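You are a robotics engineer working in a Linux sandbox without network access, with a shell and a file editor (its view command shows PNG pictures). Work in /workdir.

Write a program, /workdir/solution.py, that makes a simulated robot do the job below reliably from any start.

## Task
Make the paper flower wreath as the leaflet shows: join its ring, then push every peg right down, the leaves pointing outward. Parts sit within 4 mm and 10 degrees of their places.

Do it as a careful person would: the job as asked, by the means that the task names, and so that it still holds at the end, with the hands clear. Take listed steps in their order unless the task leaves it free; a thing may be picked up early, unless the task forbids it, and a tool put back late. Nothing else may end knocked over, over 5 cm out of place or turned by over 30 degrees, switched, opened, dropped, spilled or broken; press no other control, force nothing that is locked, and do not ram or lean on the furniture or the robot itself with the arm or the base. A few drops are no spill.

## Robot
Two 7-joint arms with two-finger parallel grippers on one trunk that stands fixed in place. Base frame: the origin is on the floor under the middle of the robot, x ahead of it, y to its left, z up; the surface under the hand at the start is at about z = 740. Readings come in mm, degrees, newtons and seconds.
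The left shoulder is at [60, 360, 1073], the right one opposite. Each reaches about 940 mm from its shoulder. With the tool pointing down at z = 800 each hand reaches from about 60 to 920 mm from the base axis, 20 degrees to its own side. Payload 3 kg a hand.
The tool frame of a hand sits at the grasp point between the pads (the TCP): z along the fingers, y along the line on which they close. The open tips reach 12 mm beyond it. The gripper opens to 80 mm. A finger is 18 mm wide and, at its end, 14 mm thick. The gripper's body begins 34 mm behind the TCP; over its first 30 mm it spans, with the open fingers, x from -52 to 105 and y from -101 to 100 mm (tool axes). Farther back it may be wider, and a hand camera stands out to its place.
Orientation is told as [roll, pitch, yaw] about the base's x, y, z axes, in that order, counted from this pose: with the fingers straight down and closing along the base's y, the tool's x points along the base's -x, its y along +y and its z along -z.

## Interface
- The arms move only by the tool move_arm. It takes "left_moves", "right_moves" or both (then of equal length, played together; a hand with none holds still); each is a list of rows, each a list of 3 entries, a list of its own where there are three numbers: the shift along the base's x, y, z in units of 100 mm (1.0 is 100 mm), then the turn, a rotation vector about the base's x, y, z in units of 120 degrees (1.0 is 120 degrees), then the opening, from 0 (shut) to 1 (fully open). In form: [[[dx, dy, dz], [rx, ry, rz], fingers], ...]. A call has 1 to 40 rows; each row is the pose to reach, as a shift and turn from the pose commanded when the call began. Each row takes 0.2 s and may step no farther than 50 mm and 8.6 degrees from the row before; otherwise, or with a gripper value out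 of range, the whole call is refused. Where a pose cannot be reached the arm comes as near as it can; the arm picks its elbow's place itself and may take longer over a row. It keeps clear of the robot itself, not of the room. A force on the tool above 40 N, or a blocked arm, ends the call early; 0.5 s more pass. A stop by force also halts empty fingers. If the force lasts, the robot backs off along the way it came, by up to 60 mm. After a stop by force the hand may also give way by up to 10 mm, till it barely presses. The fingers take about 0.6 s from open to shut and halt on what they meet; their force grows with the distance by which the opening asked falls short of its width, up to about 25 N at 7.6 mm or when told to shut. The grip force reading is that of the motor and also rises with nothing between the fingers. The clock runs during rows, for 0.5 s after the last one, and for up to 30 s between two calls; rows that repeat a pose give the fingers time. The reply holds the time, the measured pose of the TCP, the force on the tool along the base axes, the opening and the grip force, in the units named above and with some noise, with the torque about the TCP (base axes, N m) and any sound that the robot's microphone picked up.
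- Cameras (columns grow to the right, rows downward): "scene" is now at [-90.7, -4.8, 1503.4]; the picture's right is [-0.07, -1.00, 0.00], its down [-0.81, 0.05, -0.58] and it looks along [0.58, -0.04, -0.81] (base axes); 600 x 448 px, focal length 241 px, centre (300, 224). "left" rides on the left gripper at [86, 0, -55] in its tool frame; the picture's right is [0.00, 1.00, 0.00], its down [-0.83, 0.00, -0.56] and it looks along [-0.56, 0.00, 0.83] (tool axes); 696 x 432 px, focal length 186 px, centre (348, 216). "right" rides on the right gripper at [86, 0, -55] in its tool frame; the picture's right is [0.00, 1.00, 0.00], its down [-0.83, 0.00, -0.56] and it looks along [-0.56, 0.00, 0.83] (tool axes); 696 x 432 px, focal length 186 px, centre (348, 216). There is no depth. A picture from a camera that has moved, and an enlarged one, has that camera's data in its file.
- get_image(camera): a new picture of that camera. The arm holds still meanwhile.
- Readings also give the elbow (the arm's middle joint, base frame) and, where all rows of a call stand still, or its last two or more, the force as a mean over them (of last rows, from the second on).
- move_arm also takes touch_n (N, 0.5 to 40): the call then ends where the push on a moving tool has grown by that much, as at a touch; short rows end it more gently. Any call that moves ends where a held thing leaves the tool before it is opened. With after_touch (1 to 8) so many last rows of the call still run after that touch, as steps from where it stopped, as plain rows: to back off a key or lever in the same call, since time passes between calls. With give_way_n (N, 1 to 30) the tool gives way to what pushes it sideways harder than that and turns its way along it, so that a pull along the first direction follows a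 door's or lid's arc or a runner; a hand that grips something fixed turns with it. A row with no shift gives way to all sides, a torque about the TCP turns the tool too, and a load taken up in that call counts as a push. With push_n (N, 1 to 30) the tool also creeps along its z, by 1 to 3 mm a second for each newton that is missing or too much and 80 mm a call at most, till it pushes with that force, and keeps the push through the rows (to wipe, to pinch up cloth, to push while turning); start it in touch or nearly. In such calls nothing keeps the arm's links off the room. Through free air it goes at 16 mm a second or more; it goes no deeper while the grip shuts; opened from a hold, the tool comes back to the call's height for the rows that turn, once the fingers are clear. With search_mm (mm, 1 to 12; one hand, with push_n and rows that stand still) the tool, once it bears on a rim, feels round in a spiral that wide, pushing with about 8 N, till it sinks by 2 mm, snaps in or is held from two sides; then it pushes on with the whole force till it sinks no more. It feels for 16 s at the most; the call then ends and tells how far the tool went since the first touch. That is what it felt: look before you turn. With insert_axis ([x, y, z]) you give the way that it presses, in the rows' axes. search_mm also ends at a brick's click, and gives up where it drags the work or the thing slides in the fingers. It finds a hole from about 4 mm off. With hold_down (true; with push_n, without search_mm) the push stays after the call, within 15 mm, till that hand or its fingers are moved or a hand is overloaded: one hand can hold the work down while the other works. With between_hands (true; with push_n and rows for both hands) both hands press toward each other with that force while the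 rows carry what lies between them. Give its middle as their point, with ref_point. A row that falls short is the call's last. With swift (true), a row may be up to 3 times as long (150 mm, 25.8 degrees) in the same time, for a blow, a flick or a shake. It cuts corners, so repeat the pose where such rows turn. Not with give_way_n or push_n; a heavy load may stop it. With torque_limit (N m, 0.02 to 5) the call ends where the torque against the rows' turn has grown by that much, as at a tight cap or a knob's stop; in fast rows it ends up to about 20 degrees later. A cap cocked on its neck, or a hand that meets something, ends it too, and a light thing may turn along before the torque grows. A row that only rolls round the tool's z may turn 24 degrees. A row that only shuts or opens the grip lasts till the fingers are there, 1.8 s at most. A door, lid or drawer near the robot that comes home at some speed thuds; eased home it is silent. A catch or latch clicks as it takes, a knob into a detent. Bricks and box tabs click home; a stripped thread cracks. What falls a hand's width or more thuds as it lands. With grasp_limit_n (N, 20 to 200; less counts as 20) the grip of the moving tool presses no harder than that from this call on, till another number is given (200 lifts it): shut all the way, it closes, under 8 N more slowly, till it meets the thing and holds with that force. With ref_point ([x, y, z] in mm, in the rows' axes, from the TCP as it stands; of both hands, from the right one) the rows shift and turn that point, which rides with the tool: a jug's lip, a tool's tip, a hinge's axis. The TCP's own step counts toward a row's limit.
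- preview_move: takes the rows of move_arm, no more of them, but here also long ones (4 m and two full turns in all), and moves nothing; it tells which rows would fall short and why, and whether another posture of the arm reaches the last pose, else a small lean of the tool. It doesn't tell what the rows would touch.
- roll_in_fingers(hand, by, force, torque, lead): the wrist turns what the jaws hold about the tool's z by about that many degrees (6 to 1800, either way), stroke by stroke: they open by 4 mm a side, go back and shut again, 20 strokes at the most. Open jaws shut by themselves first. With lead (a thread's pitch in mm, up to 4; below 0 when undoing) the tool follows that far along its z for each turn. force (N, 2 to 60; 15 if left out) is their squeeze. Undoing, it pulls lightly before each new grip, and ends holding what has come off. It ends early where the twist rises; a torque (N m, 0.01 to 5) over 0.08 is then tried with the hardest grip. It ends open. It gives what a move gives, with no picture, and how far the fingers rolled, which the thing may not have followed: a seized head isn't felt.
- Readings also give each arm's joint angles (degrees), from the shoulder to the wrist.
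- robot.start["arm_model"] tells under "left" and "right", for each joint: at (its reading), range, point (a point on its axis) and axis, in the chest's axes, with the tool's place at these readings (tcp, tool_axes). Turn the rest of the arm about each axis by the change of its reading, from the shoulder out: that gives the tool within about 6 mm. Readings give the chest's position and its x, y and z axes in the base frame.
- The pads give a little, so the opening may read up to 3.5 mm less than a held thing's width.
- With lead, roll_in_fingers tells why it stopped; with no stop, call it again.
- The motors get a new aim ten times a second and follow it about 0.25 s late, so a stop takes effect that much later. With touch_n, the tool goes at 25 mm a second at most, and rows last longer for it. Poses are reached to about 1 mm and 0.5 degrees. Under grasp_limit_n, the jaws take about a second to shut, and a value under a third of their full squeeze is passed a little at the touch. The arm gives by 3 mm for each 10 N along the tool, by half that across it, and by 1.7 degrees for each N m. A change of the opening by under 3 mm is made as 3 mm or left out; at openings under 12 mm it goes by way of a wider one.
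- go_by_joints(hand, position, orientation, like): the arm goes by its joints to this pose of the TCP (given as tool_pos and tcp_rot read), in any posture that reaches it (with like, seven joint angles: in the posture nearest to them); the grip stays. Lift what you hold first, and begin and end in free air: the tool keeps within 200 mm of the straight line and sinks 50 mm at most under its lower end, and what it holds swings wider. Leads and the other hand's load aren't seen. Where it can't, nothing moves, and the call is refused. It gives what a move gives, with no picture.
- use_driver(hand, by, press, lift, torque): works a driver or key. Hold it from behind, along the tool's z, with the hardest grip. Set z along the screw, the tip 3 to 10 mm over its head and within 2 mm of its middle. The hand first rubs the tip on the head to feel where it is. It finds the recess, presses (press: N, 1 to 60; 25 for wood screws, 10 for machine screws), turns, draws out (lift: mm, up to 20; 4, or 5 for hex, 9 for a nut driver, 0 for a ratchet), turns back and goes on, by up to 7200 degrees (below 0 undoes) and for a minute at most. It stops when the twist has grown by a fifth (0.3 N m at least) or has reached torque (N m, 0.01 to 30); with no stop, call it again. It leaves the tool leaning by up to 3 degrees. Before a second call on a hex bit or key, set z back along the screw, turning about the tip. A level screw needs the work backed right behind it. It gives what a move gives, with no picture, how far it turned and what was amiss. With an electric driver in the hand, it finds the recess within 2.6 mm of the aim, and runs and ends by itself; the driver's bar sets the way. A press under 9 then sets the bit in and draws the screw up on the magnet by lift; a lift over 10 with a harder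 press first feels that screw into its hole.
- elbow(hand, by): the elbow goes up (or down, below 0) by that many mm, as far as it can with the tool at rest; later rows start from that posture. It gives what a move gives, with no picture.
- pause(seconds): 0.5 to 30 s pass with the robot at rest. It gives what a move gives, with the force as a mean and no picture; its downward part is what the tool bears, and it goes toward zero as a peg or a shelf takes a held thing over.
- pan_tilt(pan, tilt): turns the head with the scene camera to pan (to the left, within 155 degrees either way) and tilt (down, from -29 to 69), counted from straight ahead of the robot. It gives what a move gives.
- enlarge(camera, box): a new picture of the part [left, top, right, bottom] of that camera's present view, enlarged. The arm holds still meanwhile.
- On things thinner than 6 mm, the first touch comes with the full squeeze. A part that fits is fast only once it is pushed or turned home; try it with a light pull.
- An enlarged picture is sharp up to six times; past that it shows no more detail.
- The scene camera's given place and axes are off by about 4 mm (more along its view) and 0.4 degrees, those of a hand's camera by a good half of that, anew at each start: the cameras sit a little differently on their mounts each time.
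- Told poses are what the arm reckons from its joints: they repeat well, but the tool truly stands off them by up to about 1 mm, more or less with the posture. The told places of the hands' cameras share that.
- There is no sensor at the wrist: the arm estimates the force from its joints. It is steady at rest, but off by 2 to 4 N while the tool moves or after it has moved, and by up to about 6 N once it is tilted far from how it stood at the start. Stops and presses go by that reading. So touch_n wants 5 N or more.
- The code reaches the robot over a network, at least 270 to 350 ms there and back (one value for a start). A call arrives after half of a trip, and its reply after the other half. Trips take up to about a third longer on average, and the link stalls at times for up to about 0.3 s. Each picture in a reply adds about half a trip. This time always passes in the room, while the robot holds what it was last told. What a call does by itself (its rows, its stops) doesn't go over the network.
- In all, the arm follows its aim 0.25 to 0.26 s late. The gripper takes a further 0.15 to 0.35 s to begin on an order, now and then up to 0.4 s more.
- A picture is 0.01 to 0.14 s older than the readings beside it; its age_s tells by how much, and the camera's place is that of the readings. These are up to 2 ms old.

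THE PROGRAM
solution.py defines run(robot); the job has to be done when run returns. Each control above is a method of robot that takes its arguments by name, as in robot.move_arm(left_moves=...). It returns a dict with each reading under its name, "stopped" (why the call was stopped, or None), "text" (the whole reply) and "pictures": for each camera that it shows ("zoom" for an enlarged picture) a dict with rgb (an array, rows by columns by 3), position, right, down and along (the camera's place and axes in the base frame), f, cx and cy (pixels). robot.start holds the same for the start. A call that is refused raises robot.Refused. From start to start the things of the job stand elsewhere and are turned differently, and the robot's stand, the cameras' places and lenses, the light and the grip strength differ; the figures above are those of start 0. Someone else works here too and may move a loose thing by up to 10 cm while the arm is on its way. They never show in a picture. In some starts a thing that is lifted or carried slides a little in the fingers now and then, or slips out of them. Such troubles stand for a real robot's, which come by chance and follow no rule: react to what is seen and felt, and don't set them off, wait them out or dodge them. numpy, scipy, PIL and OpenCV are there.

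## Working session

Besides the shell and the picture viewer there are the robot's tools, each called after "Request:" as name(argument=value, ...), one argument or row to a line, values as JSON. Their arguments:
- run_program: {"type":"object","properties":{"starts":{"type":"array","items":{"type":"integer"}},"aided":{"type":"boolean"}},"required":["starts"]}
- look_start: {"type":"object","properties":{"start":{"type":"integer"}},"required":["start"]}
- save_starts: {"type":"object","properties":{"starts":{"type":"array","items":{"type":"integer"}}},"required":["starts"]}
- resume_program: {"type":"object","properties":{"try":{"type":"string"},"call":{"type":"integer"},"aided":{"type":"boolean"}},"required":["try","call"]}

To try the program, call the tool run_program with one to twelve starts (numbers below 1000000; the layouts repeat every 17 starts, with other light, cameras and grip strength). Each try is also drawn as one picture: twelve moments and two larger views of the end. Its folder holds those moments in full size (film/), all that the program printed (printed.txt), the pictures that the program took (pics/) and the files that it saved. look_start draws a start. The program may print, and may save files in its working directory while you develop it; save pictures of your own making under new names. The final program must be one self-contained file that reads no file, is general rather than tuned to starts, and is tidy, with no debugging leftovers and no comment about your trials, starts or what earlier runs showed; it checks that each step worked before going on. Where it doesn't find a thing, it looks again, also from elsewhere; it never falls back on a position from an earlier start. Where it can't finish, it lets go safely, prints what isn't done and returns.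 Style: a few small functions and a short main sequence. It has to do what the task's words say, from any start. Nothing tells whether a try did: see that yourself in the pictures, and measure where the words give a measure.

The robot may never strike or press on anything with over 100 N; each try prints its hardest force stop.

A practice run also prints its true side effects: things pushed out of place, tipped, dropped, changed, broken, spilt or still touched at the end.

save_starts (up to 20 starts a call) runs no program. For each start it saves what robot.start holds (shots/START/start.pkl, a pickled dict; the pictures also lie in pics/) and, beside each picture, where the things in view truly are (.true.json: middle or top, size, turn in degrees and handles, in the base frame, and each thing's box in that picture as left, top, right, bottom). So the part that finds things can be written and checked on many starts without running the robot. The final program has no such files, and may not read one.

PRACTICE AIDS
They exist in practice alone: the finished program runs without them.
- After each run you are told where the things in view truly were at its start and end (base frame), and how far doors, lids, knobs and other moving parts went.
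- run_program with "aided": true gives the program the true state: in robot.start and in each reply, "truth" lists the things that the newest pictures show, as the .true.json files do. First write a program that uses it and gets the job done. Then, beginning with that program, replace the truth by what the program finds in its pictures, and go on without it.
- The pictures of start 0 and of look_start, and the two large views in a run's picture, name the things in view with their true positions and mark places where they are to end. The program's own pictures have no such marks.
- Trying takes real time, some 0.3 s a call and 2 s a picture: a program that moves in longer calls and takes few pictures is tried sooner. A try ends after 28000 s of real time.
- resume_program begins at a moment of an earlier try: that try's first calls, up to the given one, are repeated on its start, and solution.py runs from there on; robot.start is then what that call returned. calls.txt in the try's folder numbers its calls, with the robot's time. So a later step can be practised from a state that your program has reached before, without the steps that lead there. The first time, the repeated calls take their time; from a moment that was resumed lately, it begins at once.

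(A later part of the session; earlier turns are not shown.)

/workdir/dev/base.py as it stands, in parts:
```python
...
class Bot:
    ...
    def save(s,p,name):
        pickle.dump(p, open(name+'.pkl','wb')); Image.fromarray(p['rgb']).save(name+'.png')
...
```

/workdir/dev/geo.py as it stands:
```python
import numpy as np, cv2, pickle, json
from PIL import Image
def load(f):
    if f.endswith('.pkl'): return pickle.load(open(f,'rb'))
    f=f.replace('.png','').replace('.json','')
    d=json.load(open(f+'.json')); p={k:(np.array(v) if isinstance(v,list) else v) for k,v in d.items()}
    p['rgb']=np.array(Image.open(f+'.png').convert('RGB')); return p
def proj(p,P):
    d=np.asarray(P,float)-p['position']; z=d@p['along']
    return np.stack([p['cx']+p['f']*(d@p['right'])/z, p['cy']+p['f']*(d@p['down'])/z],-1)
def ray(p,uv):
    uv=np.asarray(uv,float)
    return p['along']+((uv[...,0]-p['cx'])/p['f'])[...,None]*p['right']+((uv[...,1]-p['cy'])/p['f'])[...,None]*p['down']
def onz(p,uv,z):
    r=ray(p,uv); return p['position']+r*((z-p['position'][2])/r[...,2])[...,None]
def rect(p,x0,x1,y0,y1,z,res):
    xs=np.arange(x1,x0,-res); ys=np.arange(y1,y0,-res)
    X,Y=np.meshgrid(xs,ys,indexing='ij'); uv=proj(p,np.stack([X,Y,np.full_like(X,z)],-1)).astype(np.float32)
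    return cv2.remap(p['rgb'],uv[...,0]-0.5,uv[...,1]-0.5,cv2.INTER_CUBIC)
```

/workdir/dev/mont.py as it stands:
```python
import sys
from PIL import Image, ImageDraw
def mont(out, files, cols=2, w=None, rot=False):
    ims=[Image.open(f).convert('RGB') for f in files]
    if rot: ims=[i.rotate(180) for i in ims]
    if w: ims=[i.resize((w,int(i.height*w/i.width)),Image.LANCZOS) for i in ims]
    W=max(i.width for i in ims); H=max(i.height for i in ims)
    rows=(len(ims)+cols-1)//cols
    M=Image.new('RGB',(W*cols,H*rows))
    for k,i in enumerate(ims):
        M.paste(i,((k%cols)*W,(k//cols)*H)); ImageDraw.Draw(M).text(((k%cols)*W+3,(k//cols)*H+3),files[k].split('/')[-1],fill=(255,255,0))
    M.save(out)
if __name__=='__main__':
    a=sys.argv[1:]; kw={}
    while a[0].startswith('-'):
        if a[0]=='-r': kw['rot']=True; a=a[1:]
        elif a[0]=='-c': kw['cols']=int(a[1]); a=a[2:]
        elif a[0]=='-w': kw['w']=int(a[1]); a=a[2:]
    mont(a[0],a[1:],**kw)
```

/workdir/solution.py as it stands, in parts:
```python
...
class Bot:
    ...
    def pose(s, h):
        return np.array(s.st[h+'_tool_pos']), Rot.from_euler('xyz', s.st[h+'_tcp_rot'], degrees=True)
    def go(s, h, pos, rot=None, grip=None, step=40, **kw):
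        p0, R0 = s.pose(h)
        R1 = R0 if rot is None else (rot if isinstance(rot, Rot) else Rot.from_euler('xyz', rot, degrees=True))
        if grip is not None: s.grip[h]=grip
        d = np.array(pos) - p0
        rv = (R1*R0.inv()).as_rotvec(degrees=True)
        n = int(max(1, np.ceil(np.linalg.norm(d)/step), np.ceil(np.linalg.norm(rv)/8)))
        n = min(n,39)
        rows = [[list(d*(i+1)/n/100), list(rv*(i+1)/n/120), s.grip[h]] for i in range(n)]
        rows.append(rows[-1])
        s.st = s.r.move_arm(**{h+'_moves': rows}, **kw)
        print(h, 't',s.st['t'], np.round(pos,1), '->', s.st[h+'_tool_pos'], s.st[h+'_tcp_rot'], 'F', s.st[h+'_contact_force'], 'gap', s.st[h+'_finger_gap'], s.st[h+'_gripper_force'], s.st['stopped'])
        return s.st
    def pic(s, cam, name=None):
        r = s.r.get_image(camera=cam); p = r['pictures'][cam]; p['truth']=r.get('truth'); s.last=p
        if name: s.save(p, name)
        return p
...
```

Request:
run_program(
  starts=[0],
  aided=true,
)

```text
start 0: the program ran to its end; ended at 148 s after 82 calls; force stops 0; side effects: wreath sprig is still touched; picture: runs/005_start0/film.png
truly, at the start (base frame, mm): wreath arc middle [325.0, -320.0, 758.0], turned -90.0 degrees; wreath arc middle [400.0, -320.0, 758.0], turned -90.0 degrees; wreath arc middle [475.0, -320.0, 758.0], turned -90.0 degrees; leaf sprig middle [571.0, 356.0, 764.0], turned 101.0 degrees; leaf sprig middle [660.0, 307.0, 749.0], turned 176.0 degrees; leaf sprig middle [621.0, -183.0, 754.0], turned -25.0 degrees; leaf sprig middle [580.0, -438.0, 754.0], turned -175.0 degrees; paper zinnia middle [325.0, 340.0, 772.0], turned -90.0 degrees; paper marigold middle [325.0, 262.0, 772.0], turned -90.0 degrees;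 paper zinnia middle [403.0, 340.0, 772.0], turned -90.0 degrees; paper marigold middle [325.0, 184.0, 772.0], turned -90.0 degrees; paper zinnia middle [403.0, 184.0, 772.0], turned -90.0 degrees; paper marigold middle [403.0, 262.0, 772.0], turned -90.0 degrees; paper zinnia middle [481.0, 262.0, 772.0], turned -90.0 degrees; paper marigold middle [300.0, 71.0, 771.0], turned -49.0 degrees; ribbon bow middle [487.0, 381.0, 766.0], turned -107.0 degrees
truly, at the end (base frame, mm): wreath arc middle [325.0, -320.0, 758.0], turned -90.0 degrees; wreath arc middle [400.0, -320.0, 758.0], turned -90.0 degrees; wreath arc middle [475.0, -320.0, 758.0], turned -90.0 degrees; leaf sprig middle [478.0, 122.0, 982.0], turned 2.0 degrees; leaf sprig middle [660.0, 307.0, 749.0], turned 176.0 degrees; leaf sprig middle [621.0, -183.0, 754.0], turned -25.0 degrees; leaf sprig middle [580.0, -438.0, 754.0], turned -175.0 degrees; paper zinnia middle [325.0, 340.0, 772.0], turned -90.0 degrees; paper marigold middle [325.0, 262.0, 772.0], turned -90.0 degrees; paper zinnia middle [403.0, 340.0, 772.0], turned -90.0 degrees; paper marigold middle [325.0, 184.0, 772.0], turned -90.0 degrees; paper zinnia middle [403.0, 184.0, 772.0], turned -90.0 degrees; paper marigold middle [403.0, 262.0, 772.0], turned -90.0 degrees; paper zinnia middle [481.0, 262.0, 772.0], turned -90.0 degrees; paper marigold middle [300.0, 71.0, 771.0], turned -49.0 degrees; ribbon bow middle [487.0, 380.0, 766.0], turned -107.0 degrees
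4.4 [403 184 860] -> [402.2, 183.1, 860.0] [-0.2, 0.2, -0.3] F [1.4, 1.0, -1.8] gap 68.1 0.0 None
left t 87.4 [487 381 860] -> [487.2, 381.8, 859.2] [0.4, -0.1, 73.0] F [1.5, -2.5, -1.1] gap 48.1 0.1 None
left t 89.7 [487 381 776] -> [487.1, 380.4, 776.2] [0.4, -0.1, 72.9] F [1.8, -1.1, -1.3] gap 48.1 0.0 None
left t 91.9 [487 381 776] -> [487.0, 381.7, 776.3] [0.4, -0.1, 72.9] F [2.1, -1.0, -3.0] gap 17.4 20.9 None
left t 93.2 [487 381 776] -> [487.1, 380.9, 776.2] [0.4, -0.1, 72.9] F [3.0, -0.3, -2.3] gap 17.4 21.3 None
left t 96.0 [487 381 860] -> [486.9, 381.1, 859.7] [0.4, -0.1, 72.9] F [3.2, 0.9, -1.0] gap 17.4 20.4 None
left t 99.0 [ 450  120 1000] -> [450.3, 120.0, 1000.0] [-0.1, 0.2, 0.1] F [0.9, 1.1, -1.8] gap 17.4 21.0 None
left t 100.3 [ 450  120 1000] -> [450.2, 119.9, 1000.1] [-0.1, -0.4, 0.1] F [1.1, 0.3, -1.4] gap 17.4 20.7 None
left t 105.0 [ 450  120 1000] -> [449.7, 119.7, 1000.1] [0.1, 0.0, 89.8] F [1.3, -1.5, -2.6] gap 17.4 20.7 None
left t 110.8 [ 450  120 1000] -> [450.0, 120.1, 999.8] [0.0, 0.1, 0.2] F [0.7, 1.1, -0.7] gap 17.4 20.9 None
left t 113.9 [487 381 860] -> [486.8, 381.4, 859.8] [0.1, -0.1, 73.0] F [1.7, -0.4, -2.0] gap 17.4 20.7 None
left t 118.2 [487 381 776] -> [487.1, 380.6, 776.2] [0.1, -0.1, 72.9] F [0.4, 1.8, -0.7] gap 17.4 20.5 None
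left t 119.8 [487 381 776] -> [487.0, 380.7, 776.2] [0.1, -0.1, 72.9] F [0.6, 1.8, -0.6] gap 47.4 0.1 None
left t 121.5 [487 381 860] -> [487.0, 381.6, 859.8] [0.1, -0.1, 72.9] F [2.4, 0.0, -2.1] gap 47.4 0.1 None
left t 123.3 [576 330 860] -> [575.8, 330.0, 859.7] [-0.1, -0.1, 101.0] F [-1.1, -0.2, 1.0] gap 39.6 0.0 None
left t 125.6 [576 330 782] -> [576.4, 329.6, 782.6] [-0.1, 0.0, 101.0] F [-1.1, 1.2, -0.3] gap 39.6 0.1 None
left t 127.9 [576 330 782] -> [576.5, 329.8, 782.4] [-0.1, -0.1, 101.0] F [-1.0, 0.9, 2.6] gap 14.1 18.1 None
left t 129.1 [576 330 782] -> [575.8, 330.1, 782.2] [-0.2, -0.1, 100.9] F [0.7, 1.0, 2.3] gap 14.1 18.9 None
left t 131.8 [576 330 860] -> [575.6, 330.4, 859.2] [-0.1, 0.0, 100.9] F [1.7, -0.1, -2.2] gap 14.1 18.3 None
left t 135.4 [ 450  120 1000] -> [449.7, 119.6, 1000.2] [-0.1, 0.0, 0.3] F [1.4, 0.0, -0.8] gap 14.1 18.6 None
left t 136.7 [ 450  120 1000] -> [449.8, 120.7, 1000.0] [-0.1, 0.0, -0.1] F [0.5, 0.9, -0.4] gap 14.1 19.0 None
left t 141.4 [ 450  120 1000] -> [450.2, 119.4, 999.8] [0.2, -0.1, 89.6] F [0.4, 0.9, -1.2] gap 14.1 18.8 None
left t 147.4 [ 450  120 1000] -> [450.6, 120.5, 999.9] [0.1, 0.1, 0.6] F [1.3, 1.2, -1.3] gap 14.1 19.2 None
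```

```bash
cd /workdir; cd runs/005_start0; python3 ../../dev/mont.py -r /tmp/a.png grip0_z.png grip90_z.png grip90_zz.png grip0.png; python3 ../../dev/mont.py -r -c 3 -w 520 /tmp/b.png {mar,zin,bow,spr}{0,90,_own}_z.png
```

```text
(no output)
```

View /tmp/a.png

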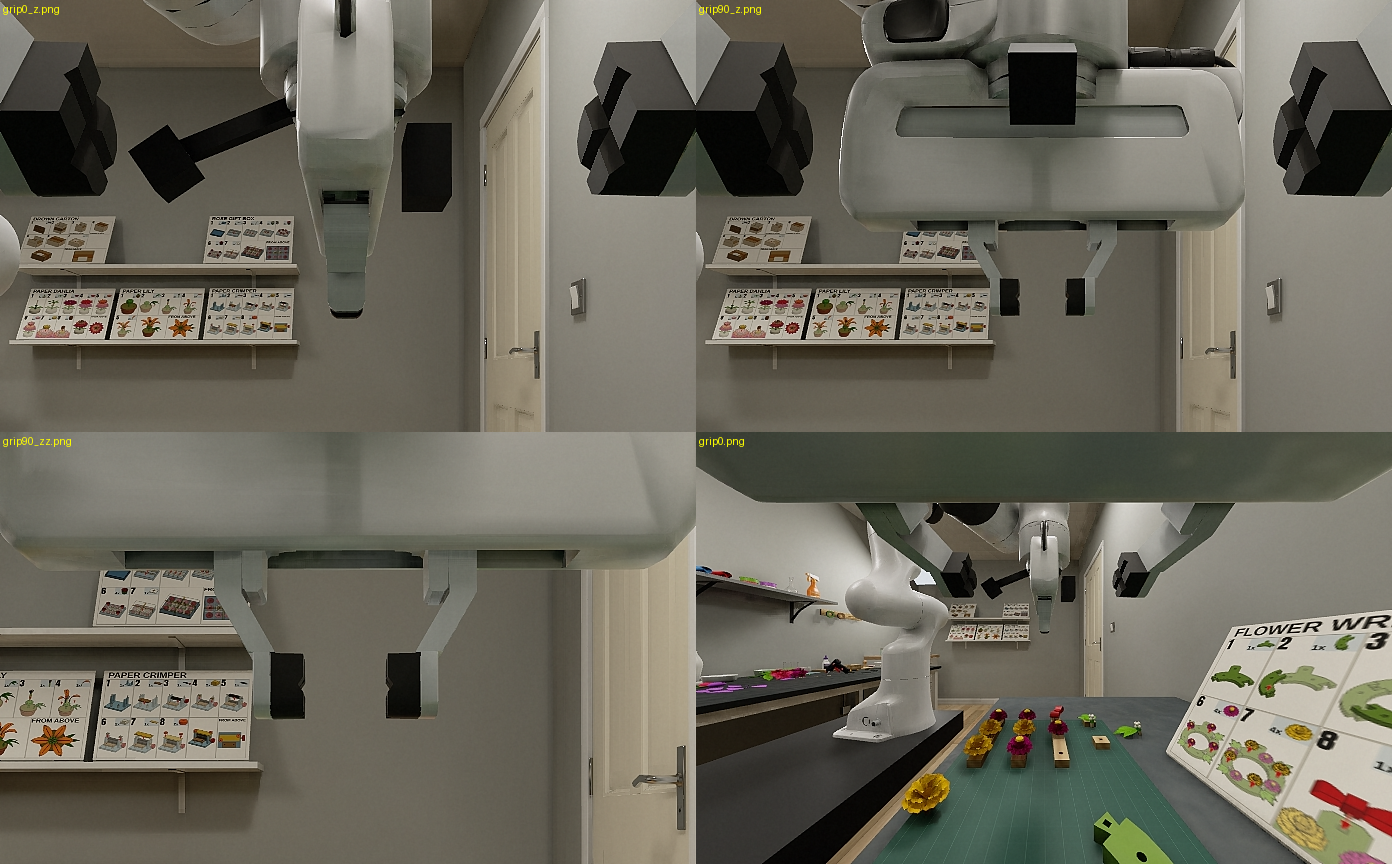

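View /tmp/b.png

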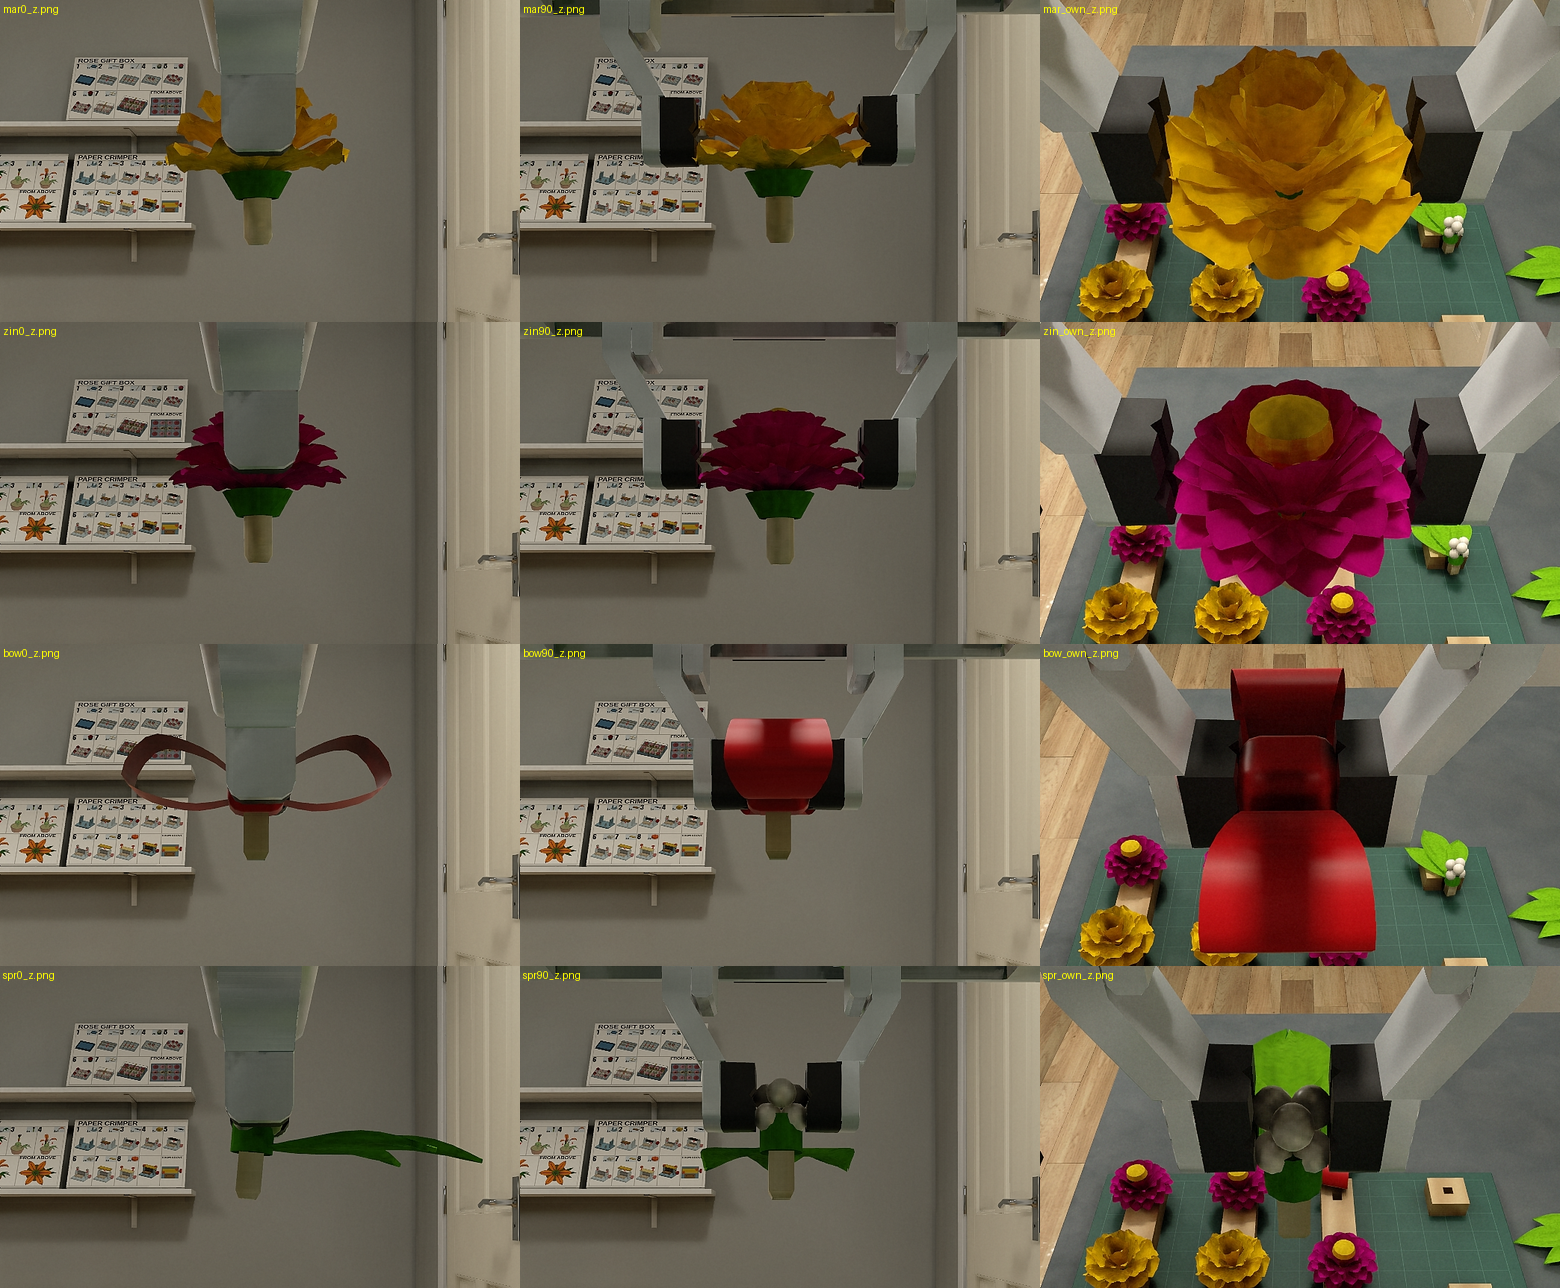

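```bash
cd /workdir; head -40 runs/005_start0/printed.txt | cut -c1-170; python3 - <<'EOF'
import sys; sys.path.insert(0,'dev')
from geo import *
def side(f,c,half,res,out=None):
    p=load(f)
    xs=np.arange(c[0]-half[0],c[0]+half[0],res); zs=np.arange(c[2]+half[1],c[2]-half[1],-res)
    Z,X=np.meshgrid(zs,xs,indexing='ij'); uv=proj(p,np.stack([X,np.full_like(X,c[1]),Z],-1)).astype(np.float32)
    im=cv2.remap(p['rgb'],uv[...,0]-0.5,uv[...,1]-0.5,cv2.INTER_CUBIC)
    im=(255*(im/255.)**0.6).astype(np.uint8)
    g=10
    for k in range(-30,31):
        u=int(round((half[0]+k*g)/res)); v=int(round((half[1]+k*g)/res))
        if 0<=u<im.shape[1]: im[:,u]=im[:,u]//2+(100 if k else np.array([127,0,0],np.uint8))
        if 0<=v<im.shape[0]: im[v]=im[v]//2+(100 if k else np.array([127,0,0],np.uint8))
    return im
r='runs/005_start0/'
a=side(r+'grip0_z.pkl',[450,160,1000],[130,150],0.25)[:750]
Image.fromarray(a).save('/tmp/a.png')
ims=[side(r+n+'_z.pkl',[450,120,1000],[40,40],0.1)[250:] for n in ['mar90','zin90','bow0','bow90']]
Image.fromarray(np.vstack([np.hstack(ims[:2]),np.hstack(ims[2:])])).save('/tmp/b.png')
ims=[side(r+n+'_z.pkl',[450,120,1000],[70,40],0.1)[250:] for n in ['spr0','spr90']]
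Image.fromarray(np.vstack(ims)).save('/tmp/c.png')
EOF
```

```text
right t 3.3 [ 450 -200 1000] -> [449.7, -199.8, 1000.0] [-0.1, -0.1, 90.1] F [-2.4, -0.1, 0.0] gap 79.9 0.0 None
right t 5.7 [ 450  -70 1000] -> [450.2, -70.3, 999.5] [0.0, -55.9, 90.2] F [-2.5, -0.6, -1.6] gap 79.9 0.1 None
left t 7.9 [ 450  160 1000] -> [449.9, 159.8, 999.9] [0.0, -0.1, -0.1] F [2.4, -0.1, -0.7] gap 24.1 0.1 None
left t 12.5 [ 450  160 1000] -> [450.0, 160.0, 1000.1] [0.0, 0.2, 90.1] F [0.2, 2.0, -1.6] gap 24.1 0.2 None
right t 15.8 [ 450  -20 1000] -> [449.7, -19.8, 1000.1] [0.0, -55.9, 90.2] F [-2.6, -0.1, 0.2] gap 79.9 0.0 None
left t 19.2 [325 184 860] -> [324.6, 184.4, 860.0] [0.0, -0.1, 0.2] F [0.9, 0.4, -1.5] gap 67.7 0.1 None
left t 21.4 [325 184 784] -> [325.5, 183.7, 783.4] [0.0, -0.1, 0.3] F [0.4, -0.2, -0.2] gap 67.7 0.0 None
left t 23.9 [325 184 784] -> [325.4, 183.7, 784.5] [0.0, -0.1, 0.3] F [0.1, 0.2, -1.8] gap 46.2 18.7 None
left t 25.2 [325 184 784] -> [324.7, 183.7, 784.8] [0.0, -0.1, 0.3] F [1.3, 0.2, -1.0] gap 46.2 19.4 None
left t 27.9 [325 184 860] -> [324.5, 184.5, 859.0] [0.0, -0.1, 0.3] F [1.4, 1.6, -1.0] gap 46.2 18.1 None
left t 29.9 [ 450  120 1000] -> [450.7, 119.8, 1001.0] [0.1, 0.0, -0.2] F [0.1, 0.6, -4.0] gap 46.2 18.9 None
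left t 31.4 [ 450  120 1000] -> [449.9, 120.3, 999.2] [0.1, 0.0, -0.2] F [-0.5, -0.2, -2.8] gap 46.2 19.2 None
left t 36.1 [ 450  120 1000] -> [449.6, 119.8, 1000.1] [-0.2, -0.1, 90.0] F [2.6, -0.3, -1.0] gap 46.2 19.6 None
left t 42.1 [ 450  120 1000] -> [450.1, 120.2, 1000.1] [0.1, 0.1, 0.3] F [0.3, -0.3, -2.7] gap 46.2 18.8 None
left t 44.1 [325 184 860] -> [325.2, 184.0, 860.2] [0.0, 0.2, -0.1] F [-0.5, 1.1, 0.0] gap 46.2 19.4 None
left t 48.6 [325 184 784] -> [325.0, 183.8, 784.5] [0.0, 0.1, -0.1] F [0.4, -0.2, -0.8] gap 45.9 19.1 stopped in row 9 (left hand): the force on the tool changed by as mu
left t 50.3 [325 184 784] -> [325.1, 183.8, 784.5] [0.0, 0.1, -0.1] F [0.6, -0.2, -0.8] gap 68.1 0.0 None
left t 51.8 [325 184 860] -> [325.2, 184.1, 859.3] [0.0, 0.1, -0.1] F [2.8, 0.9, -0.9] gap 68.1 0.1 None
left t 53.2 [403 184 860] -> [403.4, 184.4, 859.8] [0.0, 0.2, -0.2] F [0.7, 1.6, -0.8] gap 68.1 0.1 None
left t 55.4 [403 184 784] -> [402.5, 183.6, 784.3] [0.0, 0.1, -0.1] F [-0.5, 2.5, 0.6] gap 68.1 0.1 None
left t 57.4 [403 184 784] -> [402.9, 183.5, 784.2] [0.0, 0.1, -0.2] F [0.0, 1.8, 0.2] gap 46.2 19.5 None
left t 58.6 [403 184 784] -> [403.2, 184.7, 784.3] [0.0, 0.1, -0.2] F [0.5, 0.8, -0.4] gap 45.9 19.5 None
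left t 61.2 [403 184 860] -> [403.0, 183.1, 859.3] [0.0, 0.1, -0.1] F [-0.1, 0.9, -1.0] gap 45.9 19.3 None
left t 63.2 [ 450  120 1000] -> [450.1, 121.1, 1000.4] [0.0, 0.2, -0.2] F [0.4, 2.4, -0.5] gap 45.9 19.4 None
left t 64.5 [ 450  120 1000] -> [450.2, 118.9, 1000.3] [-0.1, -0.4, 0.3] F [0.4, 1.6, -0.5] gap 45.9 18.7 None
left t 69.2 [ 450  120 1000] -> [449.9, 120.4, 999.7] [0.1, 0.0, 89.6] F [2.6, 0.1, -1.4] gap 45.9 19.2 None
left t 75.2 [ 450  120 1000] -> [449.5, 120.2, 999.5] [-0.1, 0.1, 0.6] F [0.6, 0.0, -2.3] gap 45.9 19.3 None
left t 77.4 [403 184 860] -> [403.1, 183.8, 860.0] [-0.1, 0.2, -0.3] F [1.1, -0.8, -0.5] gap 45.9 19.0 None
left t 81.4 [403 184 784] -> [403.2, 184.2, 784.3] [-0.1, 0.2, -0.3] F [1.9, 1.3, 0.0] gap 45.9 18.9 None
left t 83.0 [403 184 784] -> [403.3, 184.2, 784.2] [-0.1, 0.2, -0.3] F [1.9, 1.4, 0.2] gap 68.1 0.1 None
left t 84.4 [403 184 860] -> [402.2, 183.1, 860.0] [-0.2, 0.2, -0.3] F [1.4, 1.0, -1.8] gap 68.1 0.0 None
left t 87.4 [487 381 860] -> [487.2, 381.8, 859.2] [0.4, -0.1, 73.0] F [1.5, -2.5, -1.1] gap 48.1 0.1 None
left t 89.7 [487 381 776] -> [487.1, 380.4, 776.2] [0.4, -0.1, 72.9] F [1.8, -1.1, -1.3] gap 48.1 0.0 None
left t 91.9 [487 381 776] -> [487.0, 381.7, 776.3] [0.4, -0.1, 72.9] F [2.1, -1.0, -3.0] gap 17.4 20.9 None
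left t 93.2 [487 381 776] -> [487.1, 380.9, 776.2] [0.4, -0.1, 72.9] F [3.0, -0.3, -2.3] gap 17.4 21.3 None
left t 96.0 [487 381 860] -> [486.9, 381.1, 859.7] [0.4, -0.1, 72.9] F [3.2, 0.9, -1.0] gap 17.4 20.4 None
left t 99.0 [ 450  120 1000] -> [450.3, 120.0, 1000.0] [-0.1, 0.2, 0.1] F [0.9, 1.1, -1.8] gap 17.4 21.0 None
left t 100.3 [ 450  120 1000] -> [450.2, 119.9, 1000.1] [-0.1, -0.4, 0.1] F [1.1, 0.3, -1.4] gap 17.4 20.7 None
left t 105.0 [ 450  120 1000] -> [449.7, 119.7, 1000.1] [0.1, 0.0, 89.8] F [1.3, -1.5, -2.6] gap 17.4 20.7 None
left t 110.8 [ 450  120 1000] -> [450.0, 120.1, 999.8] [0.0, 0.1, 0.2] F [0.7, 1.1, -0.7] gap 17.4 20.9 None
```

View /tmp/a.png

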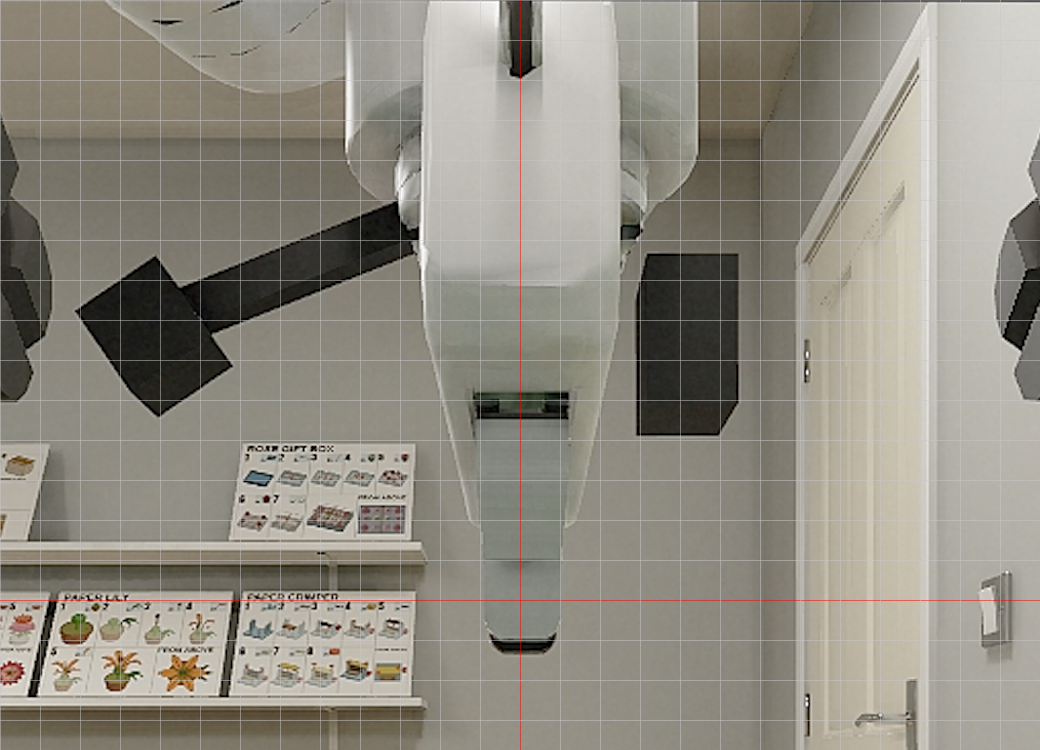

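View /tmp/b.png

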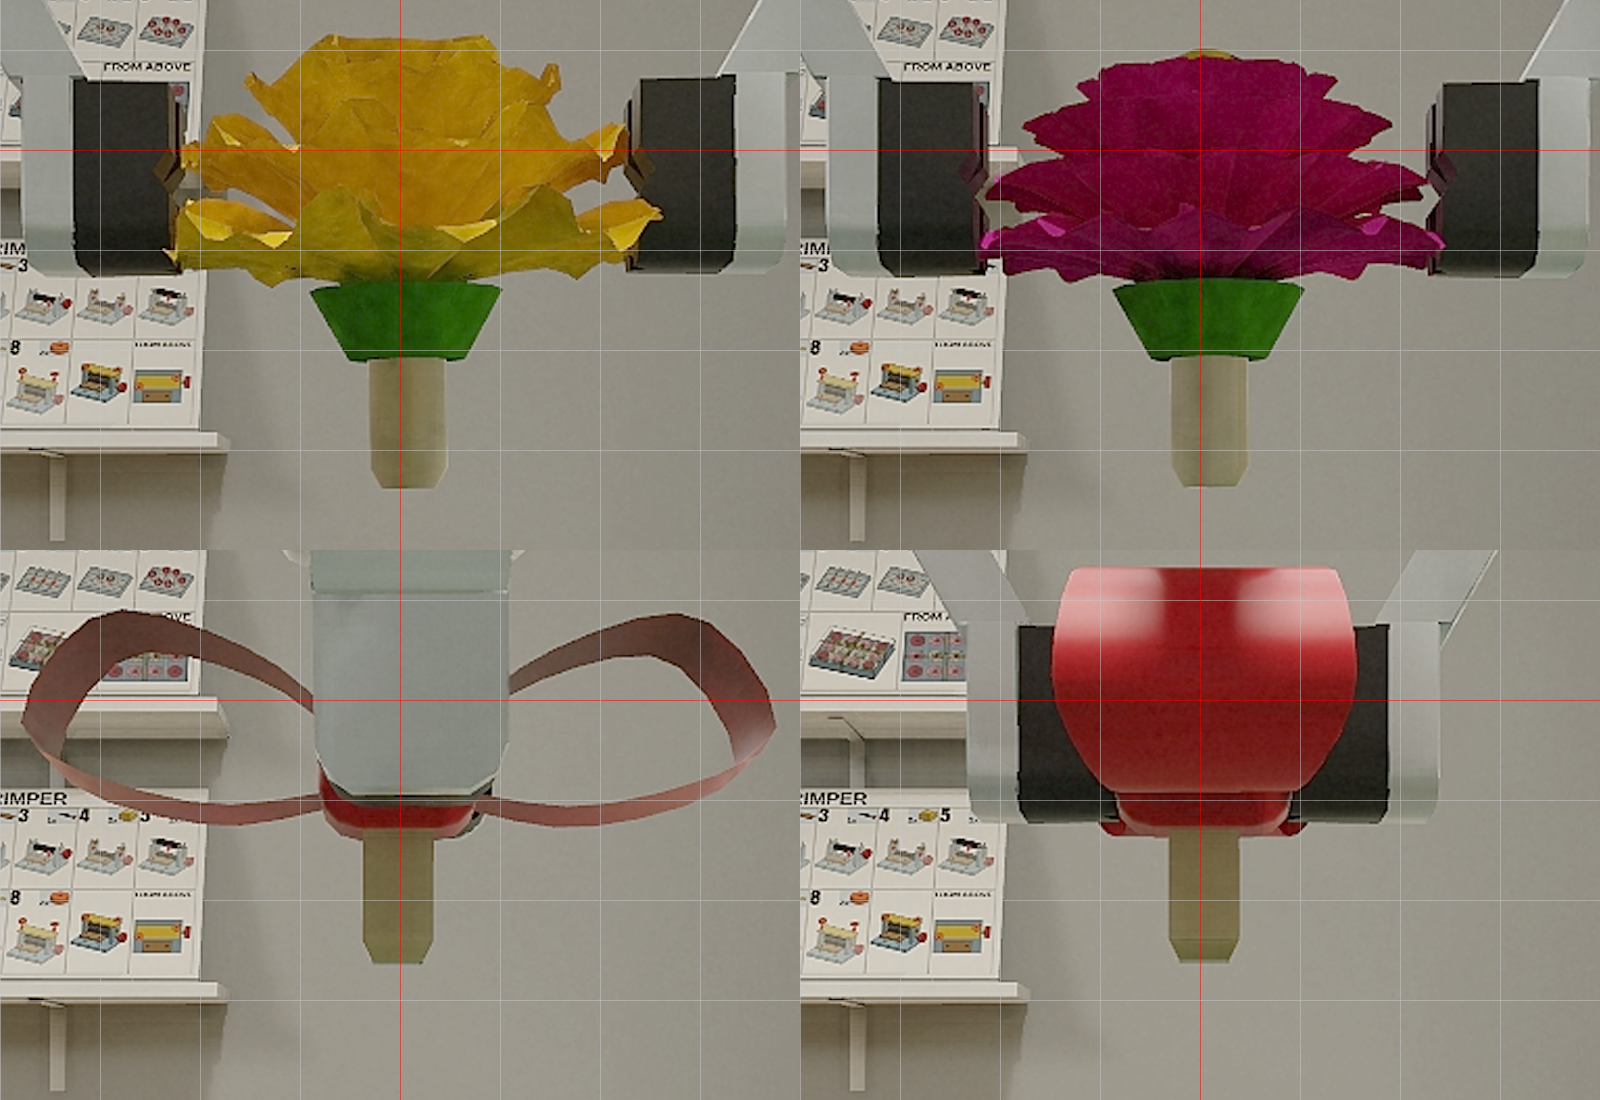

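View /tmp/c.png

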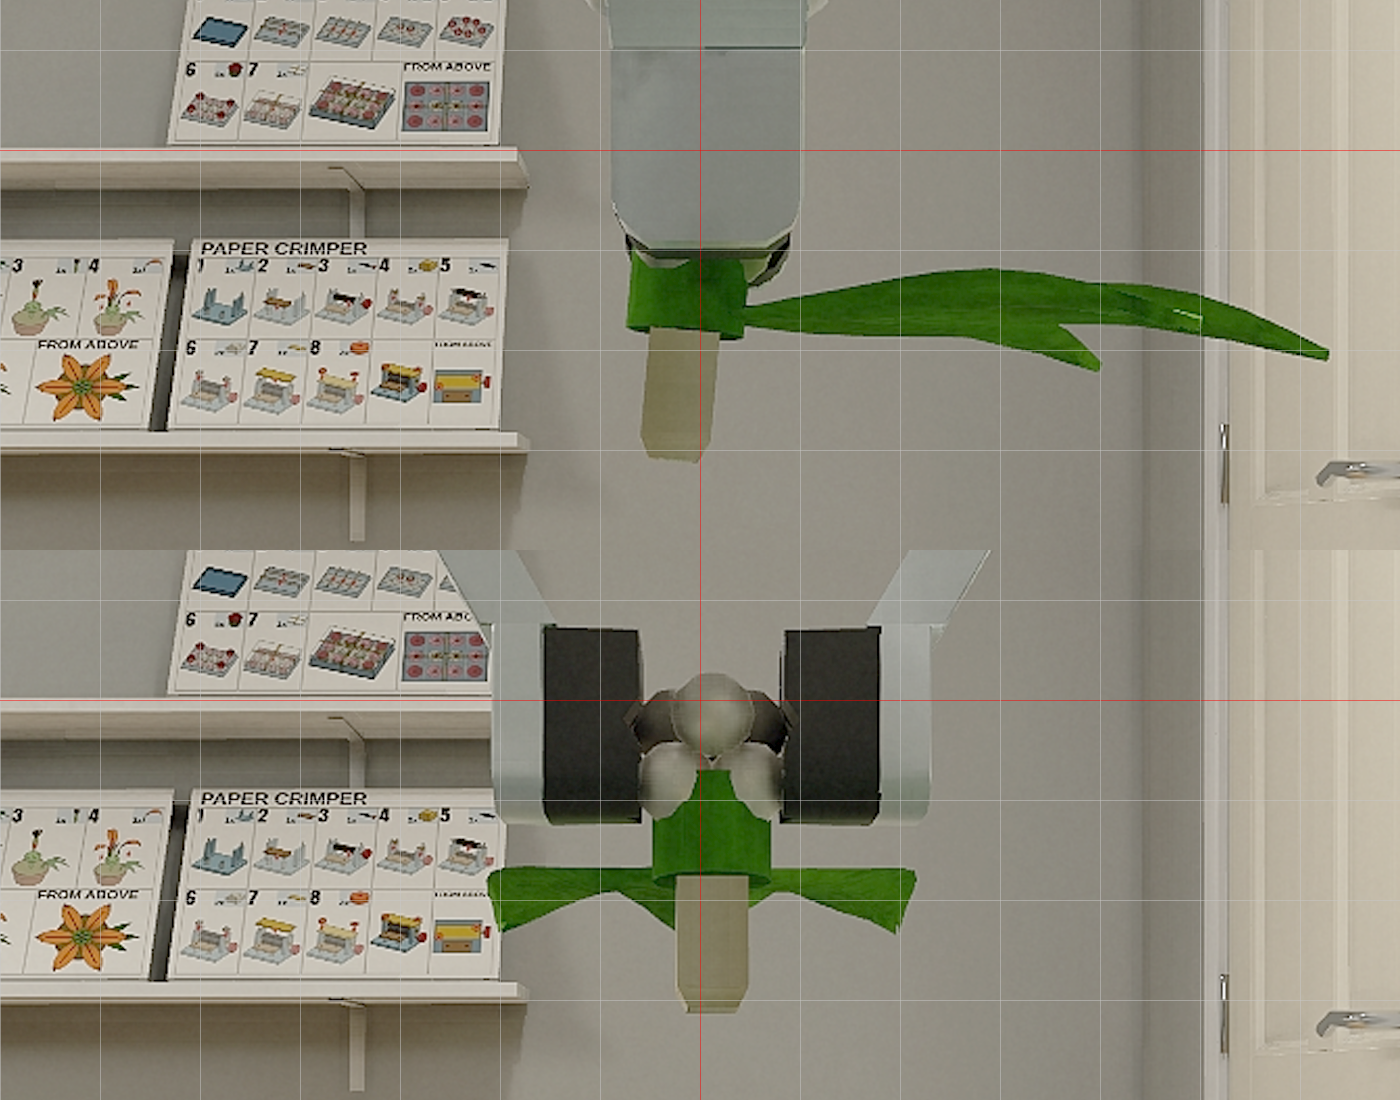

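```bash
cd /workdir; python3 - <<'EOF'
import sys; sys.path.insert(0,'dev')
from geo import *
p=load('runs/004_start0/hang_z.pkl')
pts=np.array([[326,297],[563,297],[432,96],[369,180],[371,62],[395,40],[465,40],[490,62],[506,180],[176,281],[201,341],[124,380],[420,84],[444,84],[445,108],[421,108]],float)
pts[:,0]=696-pts[:,0]; pts[:,1]=432-pts[:,1]
print(np.round(onz(p,pts,767),1))
EOF
cat > dev/base.py <<'EOF'
import numpy as np, pickle
from scipy.spatial.transform import Rotation as Rot
from PIL import Image
def E(*a): return Rot.from_euler('xyz',a,degrees=True)
class Bot:
    def __init__(s, robot):
        s.r = robot; s.st = robot.start; s.grip={'left':1.0,'right':1.0}; s.n=0
        s.cmd={h:s.pose(h) for h in ('left','right')}
    def pose(s, h):
        return np.array(s.st[h+'_tool_pos']), Rot.from_euler('xyz', s.st[h+'_tcp_rot'], degrees=True)
    def go(s, h, pos=None, rot=None, grip=None, step=40, hold=1, **kw):
        p0, R0 = s.cmd[h]
        if pos is None: pos=p0
        R1 = R0 if rot is None else (rot if isinstance(rot, Rot) else Rot.from_euler('xyz', rot, degrees=True))
        if grip is not None: s.grip[h]=grip
        d = np.array(pos) - p0
        rv = (R1*R0.inv()).as_rotvec(degrees=True)
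        n = int(max(1, np.ceil(np.linalg.norm(d)/step), np.ceil(np.linalg.norm(rv)/8)))
        n = min(n,40-hold)
        rows = [[list(d*(i+1)/n/100), list(rv*(i+1)/n/120), s.grip[h]] for i in range(n)]
        rows+=[rows[-1]]*hold
        s.st = s.r.move_arm(**{h+'_moves': rows}, **kw)
        s.cmd[h]=(np.array(pos,float),R1) if not s.st['stopped'] else s.pose(h)
        s.rep(h,pos,R1)
        return s.st
    def rep(s,h,pos=None,R1=None):
        if pos is None: pos,R1=s.cmd[h]
        p,R=s.pose(h)
        print(h, 't',s.st['t'], np.round(pos,1), 'err', np.round(p-pos,1), np.round((R*R1.inv()).as_rotvec(degrees=True),1), 'F', s.st[h+'_contact_force'], 'gap', s.st[h+'_finger_gap'], s.st[h+'_gripper_force'], s.st['stopped'] or '', [l for l in s.st['text'].split('\n') if not l.startswith(('left_','right_','t:','chest','head','left joints','right joints'))] or '')
    def pic(s, cam, name=None):
        r = s.r.get_image(camera=cam); p = r['pictures'][cam]; p['truth']=r.get('truth'); p['st']={k:v for k,v in s.st.items() if k not in('pictures','truth')}; s.last=p
        if name: s.save(p, name)
        return p
    def save(s,p,name):
        pickle.dump(p, open(name+'.pkl','wb')); Image.fromarray(p['rgb']).save(name+'.png')
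    def zoom(s, cam, P, rad, name=None):
        p = s.last
        d = np.array(P)-p['position']; z = d@p['along']
        u = p['cx']+p['f']*(d@p['right'])/z; v = p['cy']+p['f']*(d@p['down'])/z
        H,W = p['rgb'].shape[:2]
        hh = min(max(p['f']*rad/z, H/12),H/2); ww = hh*W/H
        u = np.clip(u, ww, W-ww); v=np.clip(v,hh,H-hh)
        r = s.r.enlarge(camera=cam, box=[int(u-ww),int(v-hh),int(u+ww),int(v+hh)])
        q = r['pictures']['zoom']; q['truth']=r.get('truth'); q['st']=p['st']
        if name: s.save(q,name)
        return q
EOF
cat dev/base.py > solution.py; cat >> solution.py <<'EOF'
import time
def run(robot):
    print('wall',time.time())
    b = Bot(robot)
    arcs=sorted(t['centre'] for t in robot.start['truth'] if t['name']=='wreath arc')
    H=np.array([arcs[0][0]+225,arcs[0][1]+320,767.])
    b.go('left', [400, 550, 1050]); b.go('right', [400, -550, 1050])
    b.pic('scene','sc'); b.zoom('scene',H+[-50,250,0],230,'sc_l'); b.zoom('scene',H+[-50,-250,0],230,'sc_r')
    for h,sg in (('right',1),('left',-1)):
        k=0
        for yaw,pitch,hgt,back in ((0,0,110,-60),(90*sg,0,90,-30),(-90*sg,0,90,-30),(0,0,70,10),(45*sg,20,150,-30),(0,-15,100,30)):
            R=E(0,0,yaw)*E(0,pitch,0)
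            b.go(h,H+[0,0,hgt]+E(0,0,yaw).apply([-back,0,0]),R)
            b.st=robot.pause(seconds=0.5); b.rep(h)
            b.pic(h); b.zoom(h,H,65,f'cal_{h}{k}'); k+=1
        if h=='right':
            P=H+[-80,0,110]; b.go(h,P,[0,0,0])
            for d in (0.3,0.3,0.3,-0.3,-0.3,-0.3,1,-1): P=P+[d,d,d]; b.go(h,P,hold=0)
            for i in range(3): b.st=robot.pause(seconds=0.5); b.rep(h)
        b.go(h,[400,-550*sg,1050],[0,0,0])
    print('wall',time.time())
EOF
```

```text
[[541.9   4.7 767. ]
 [542.  -56.  767. ]
 [591.8 -25.4 767. ]
 [568.3  -5.8 767. ]
 [602.8  -5.8 767. ]
 [610.3 -13.8 767. ]
 [610.3 -37.7 767. ]
 [602.7 -45.3 767. ]
 [568.4 -45.4 767. ]
 [545.1  44.1 767. ]
 [533.4  34.9 767. ]
 [526.5  51.6 767. ]
 [595.6 -21.7 767. ]
 [595.6 -29.5 767. ]
 [588.2 -29.3 767. ]
 [588.2 -21.7 767. ]]
```

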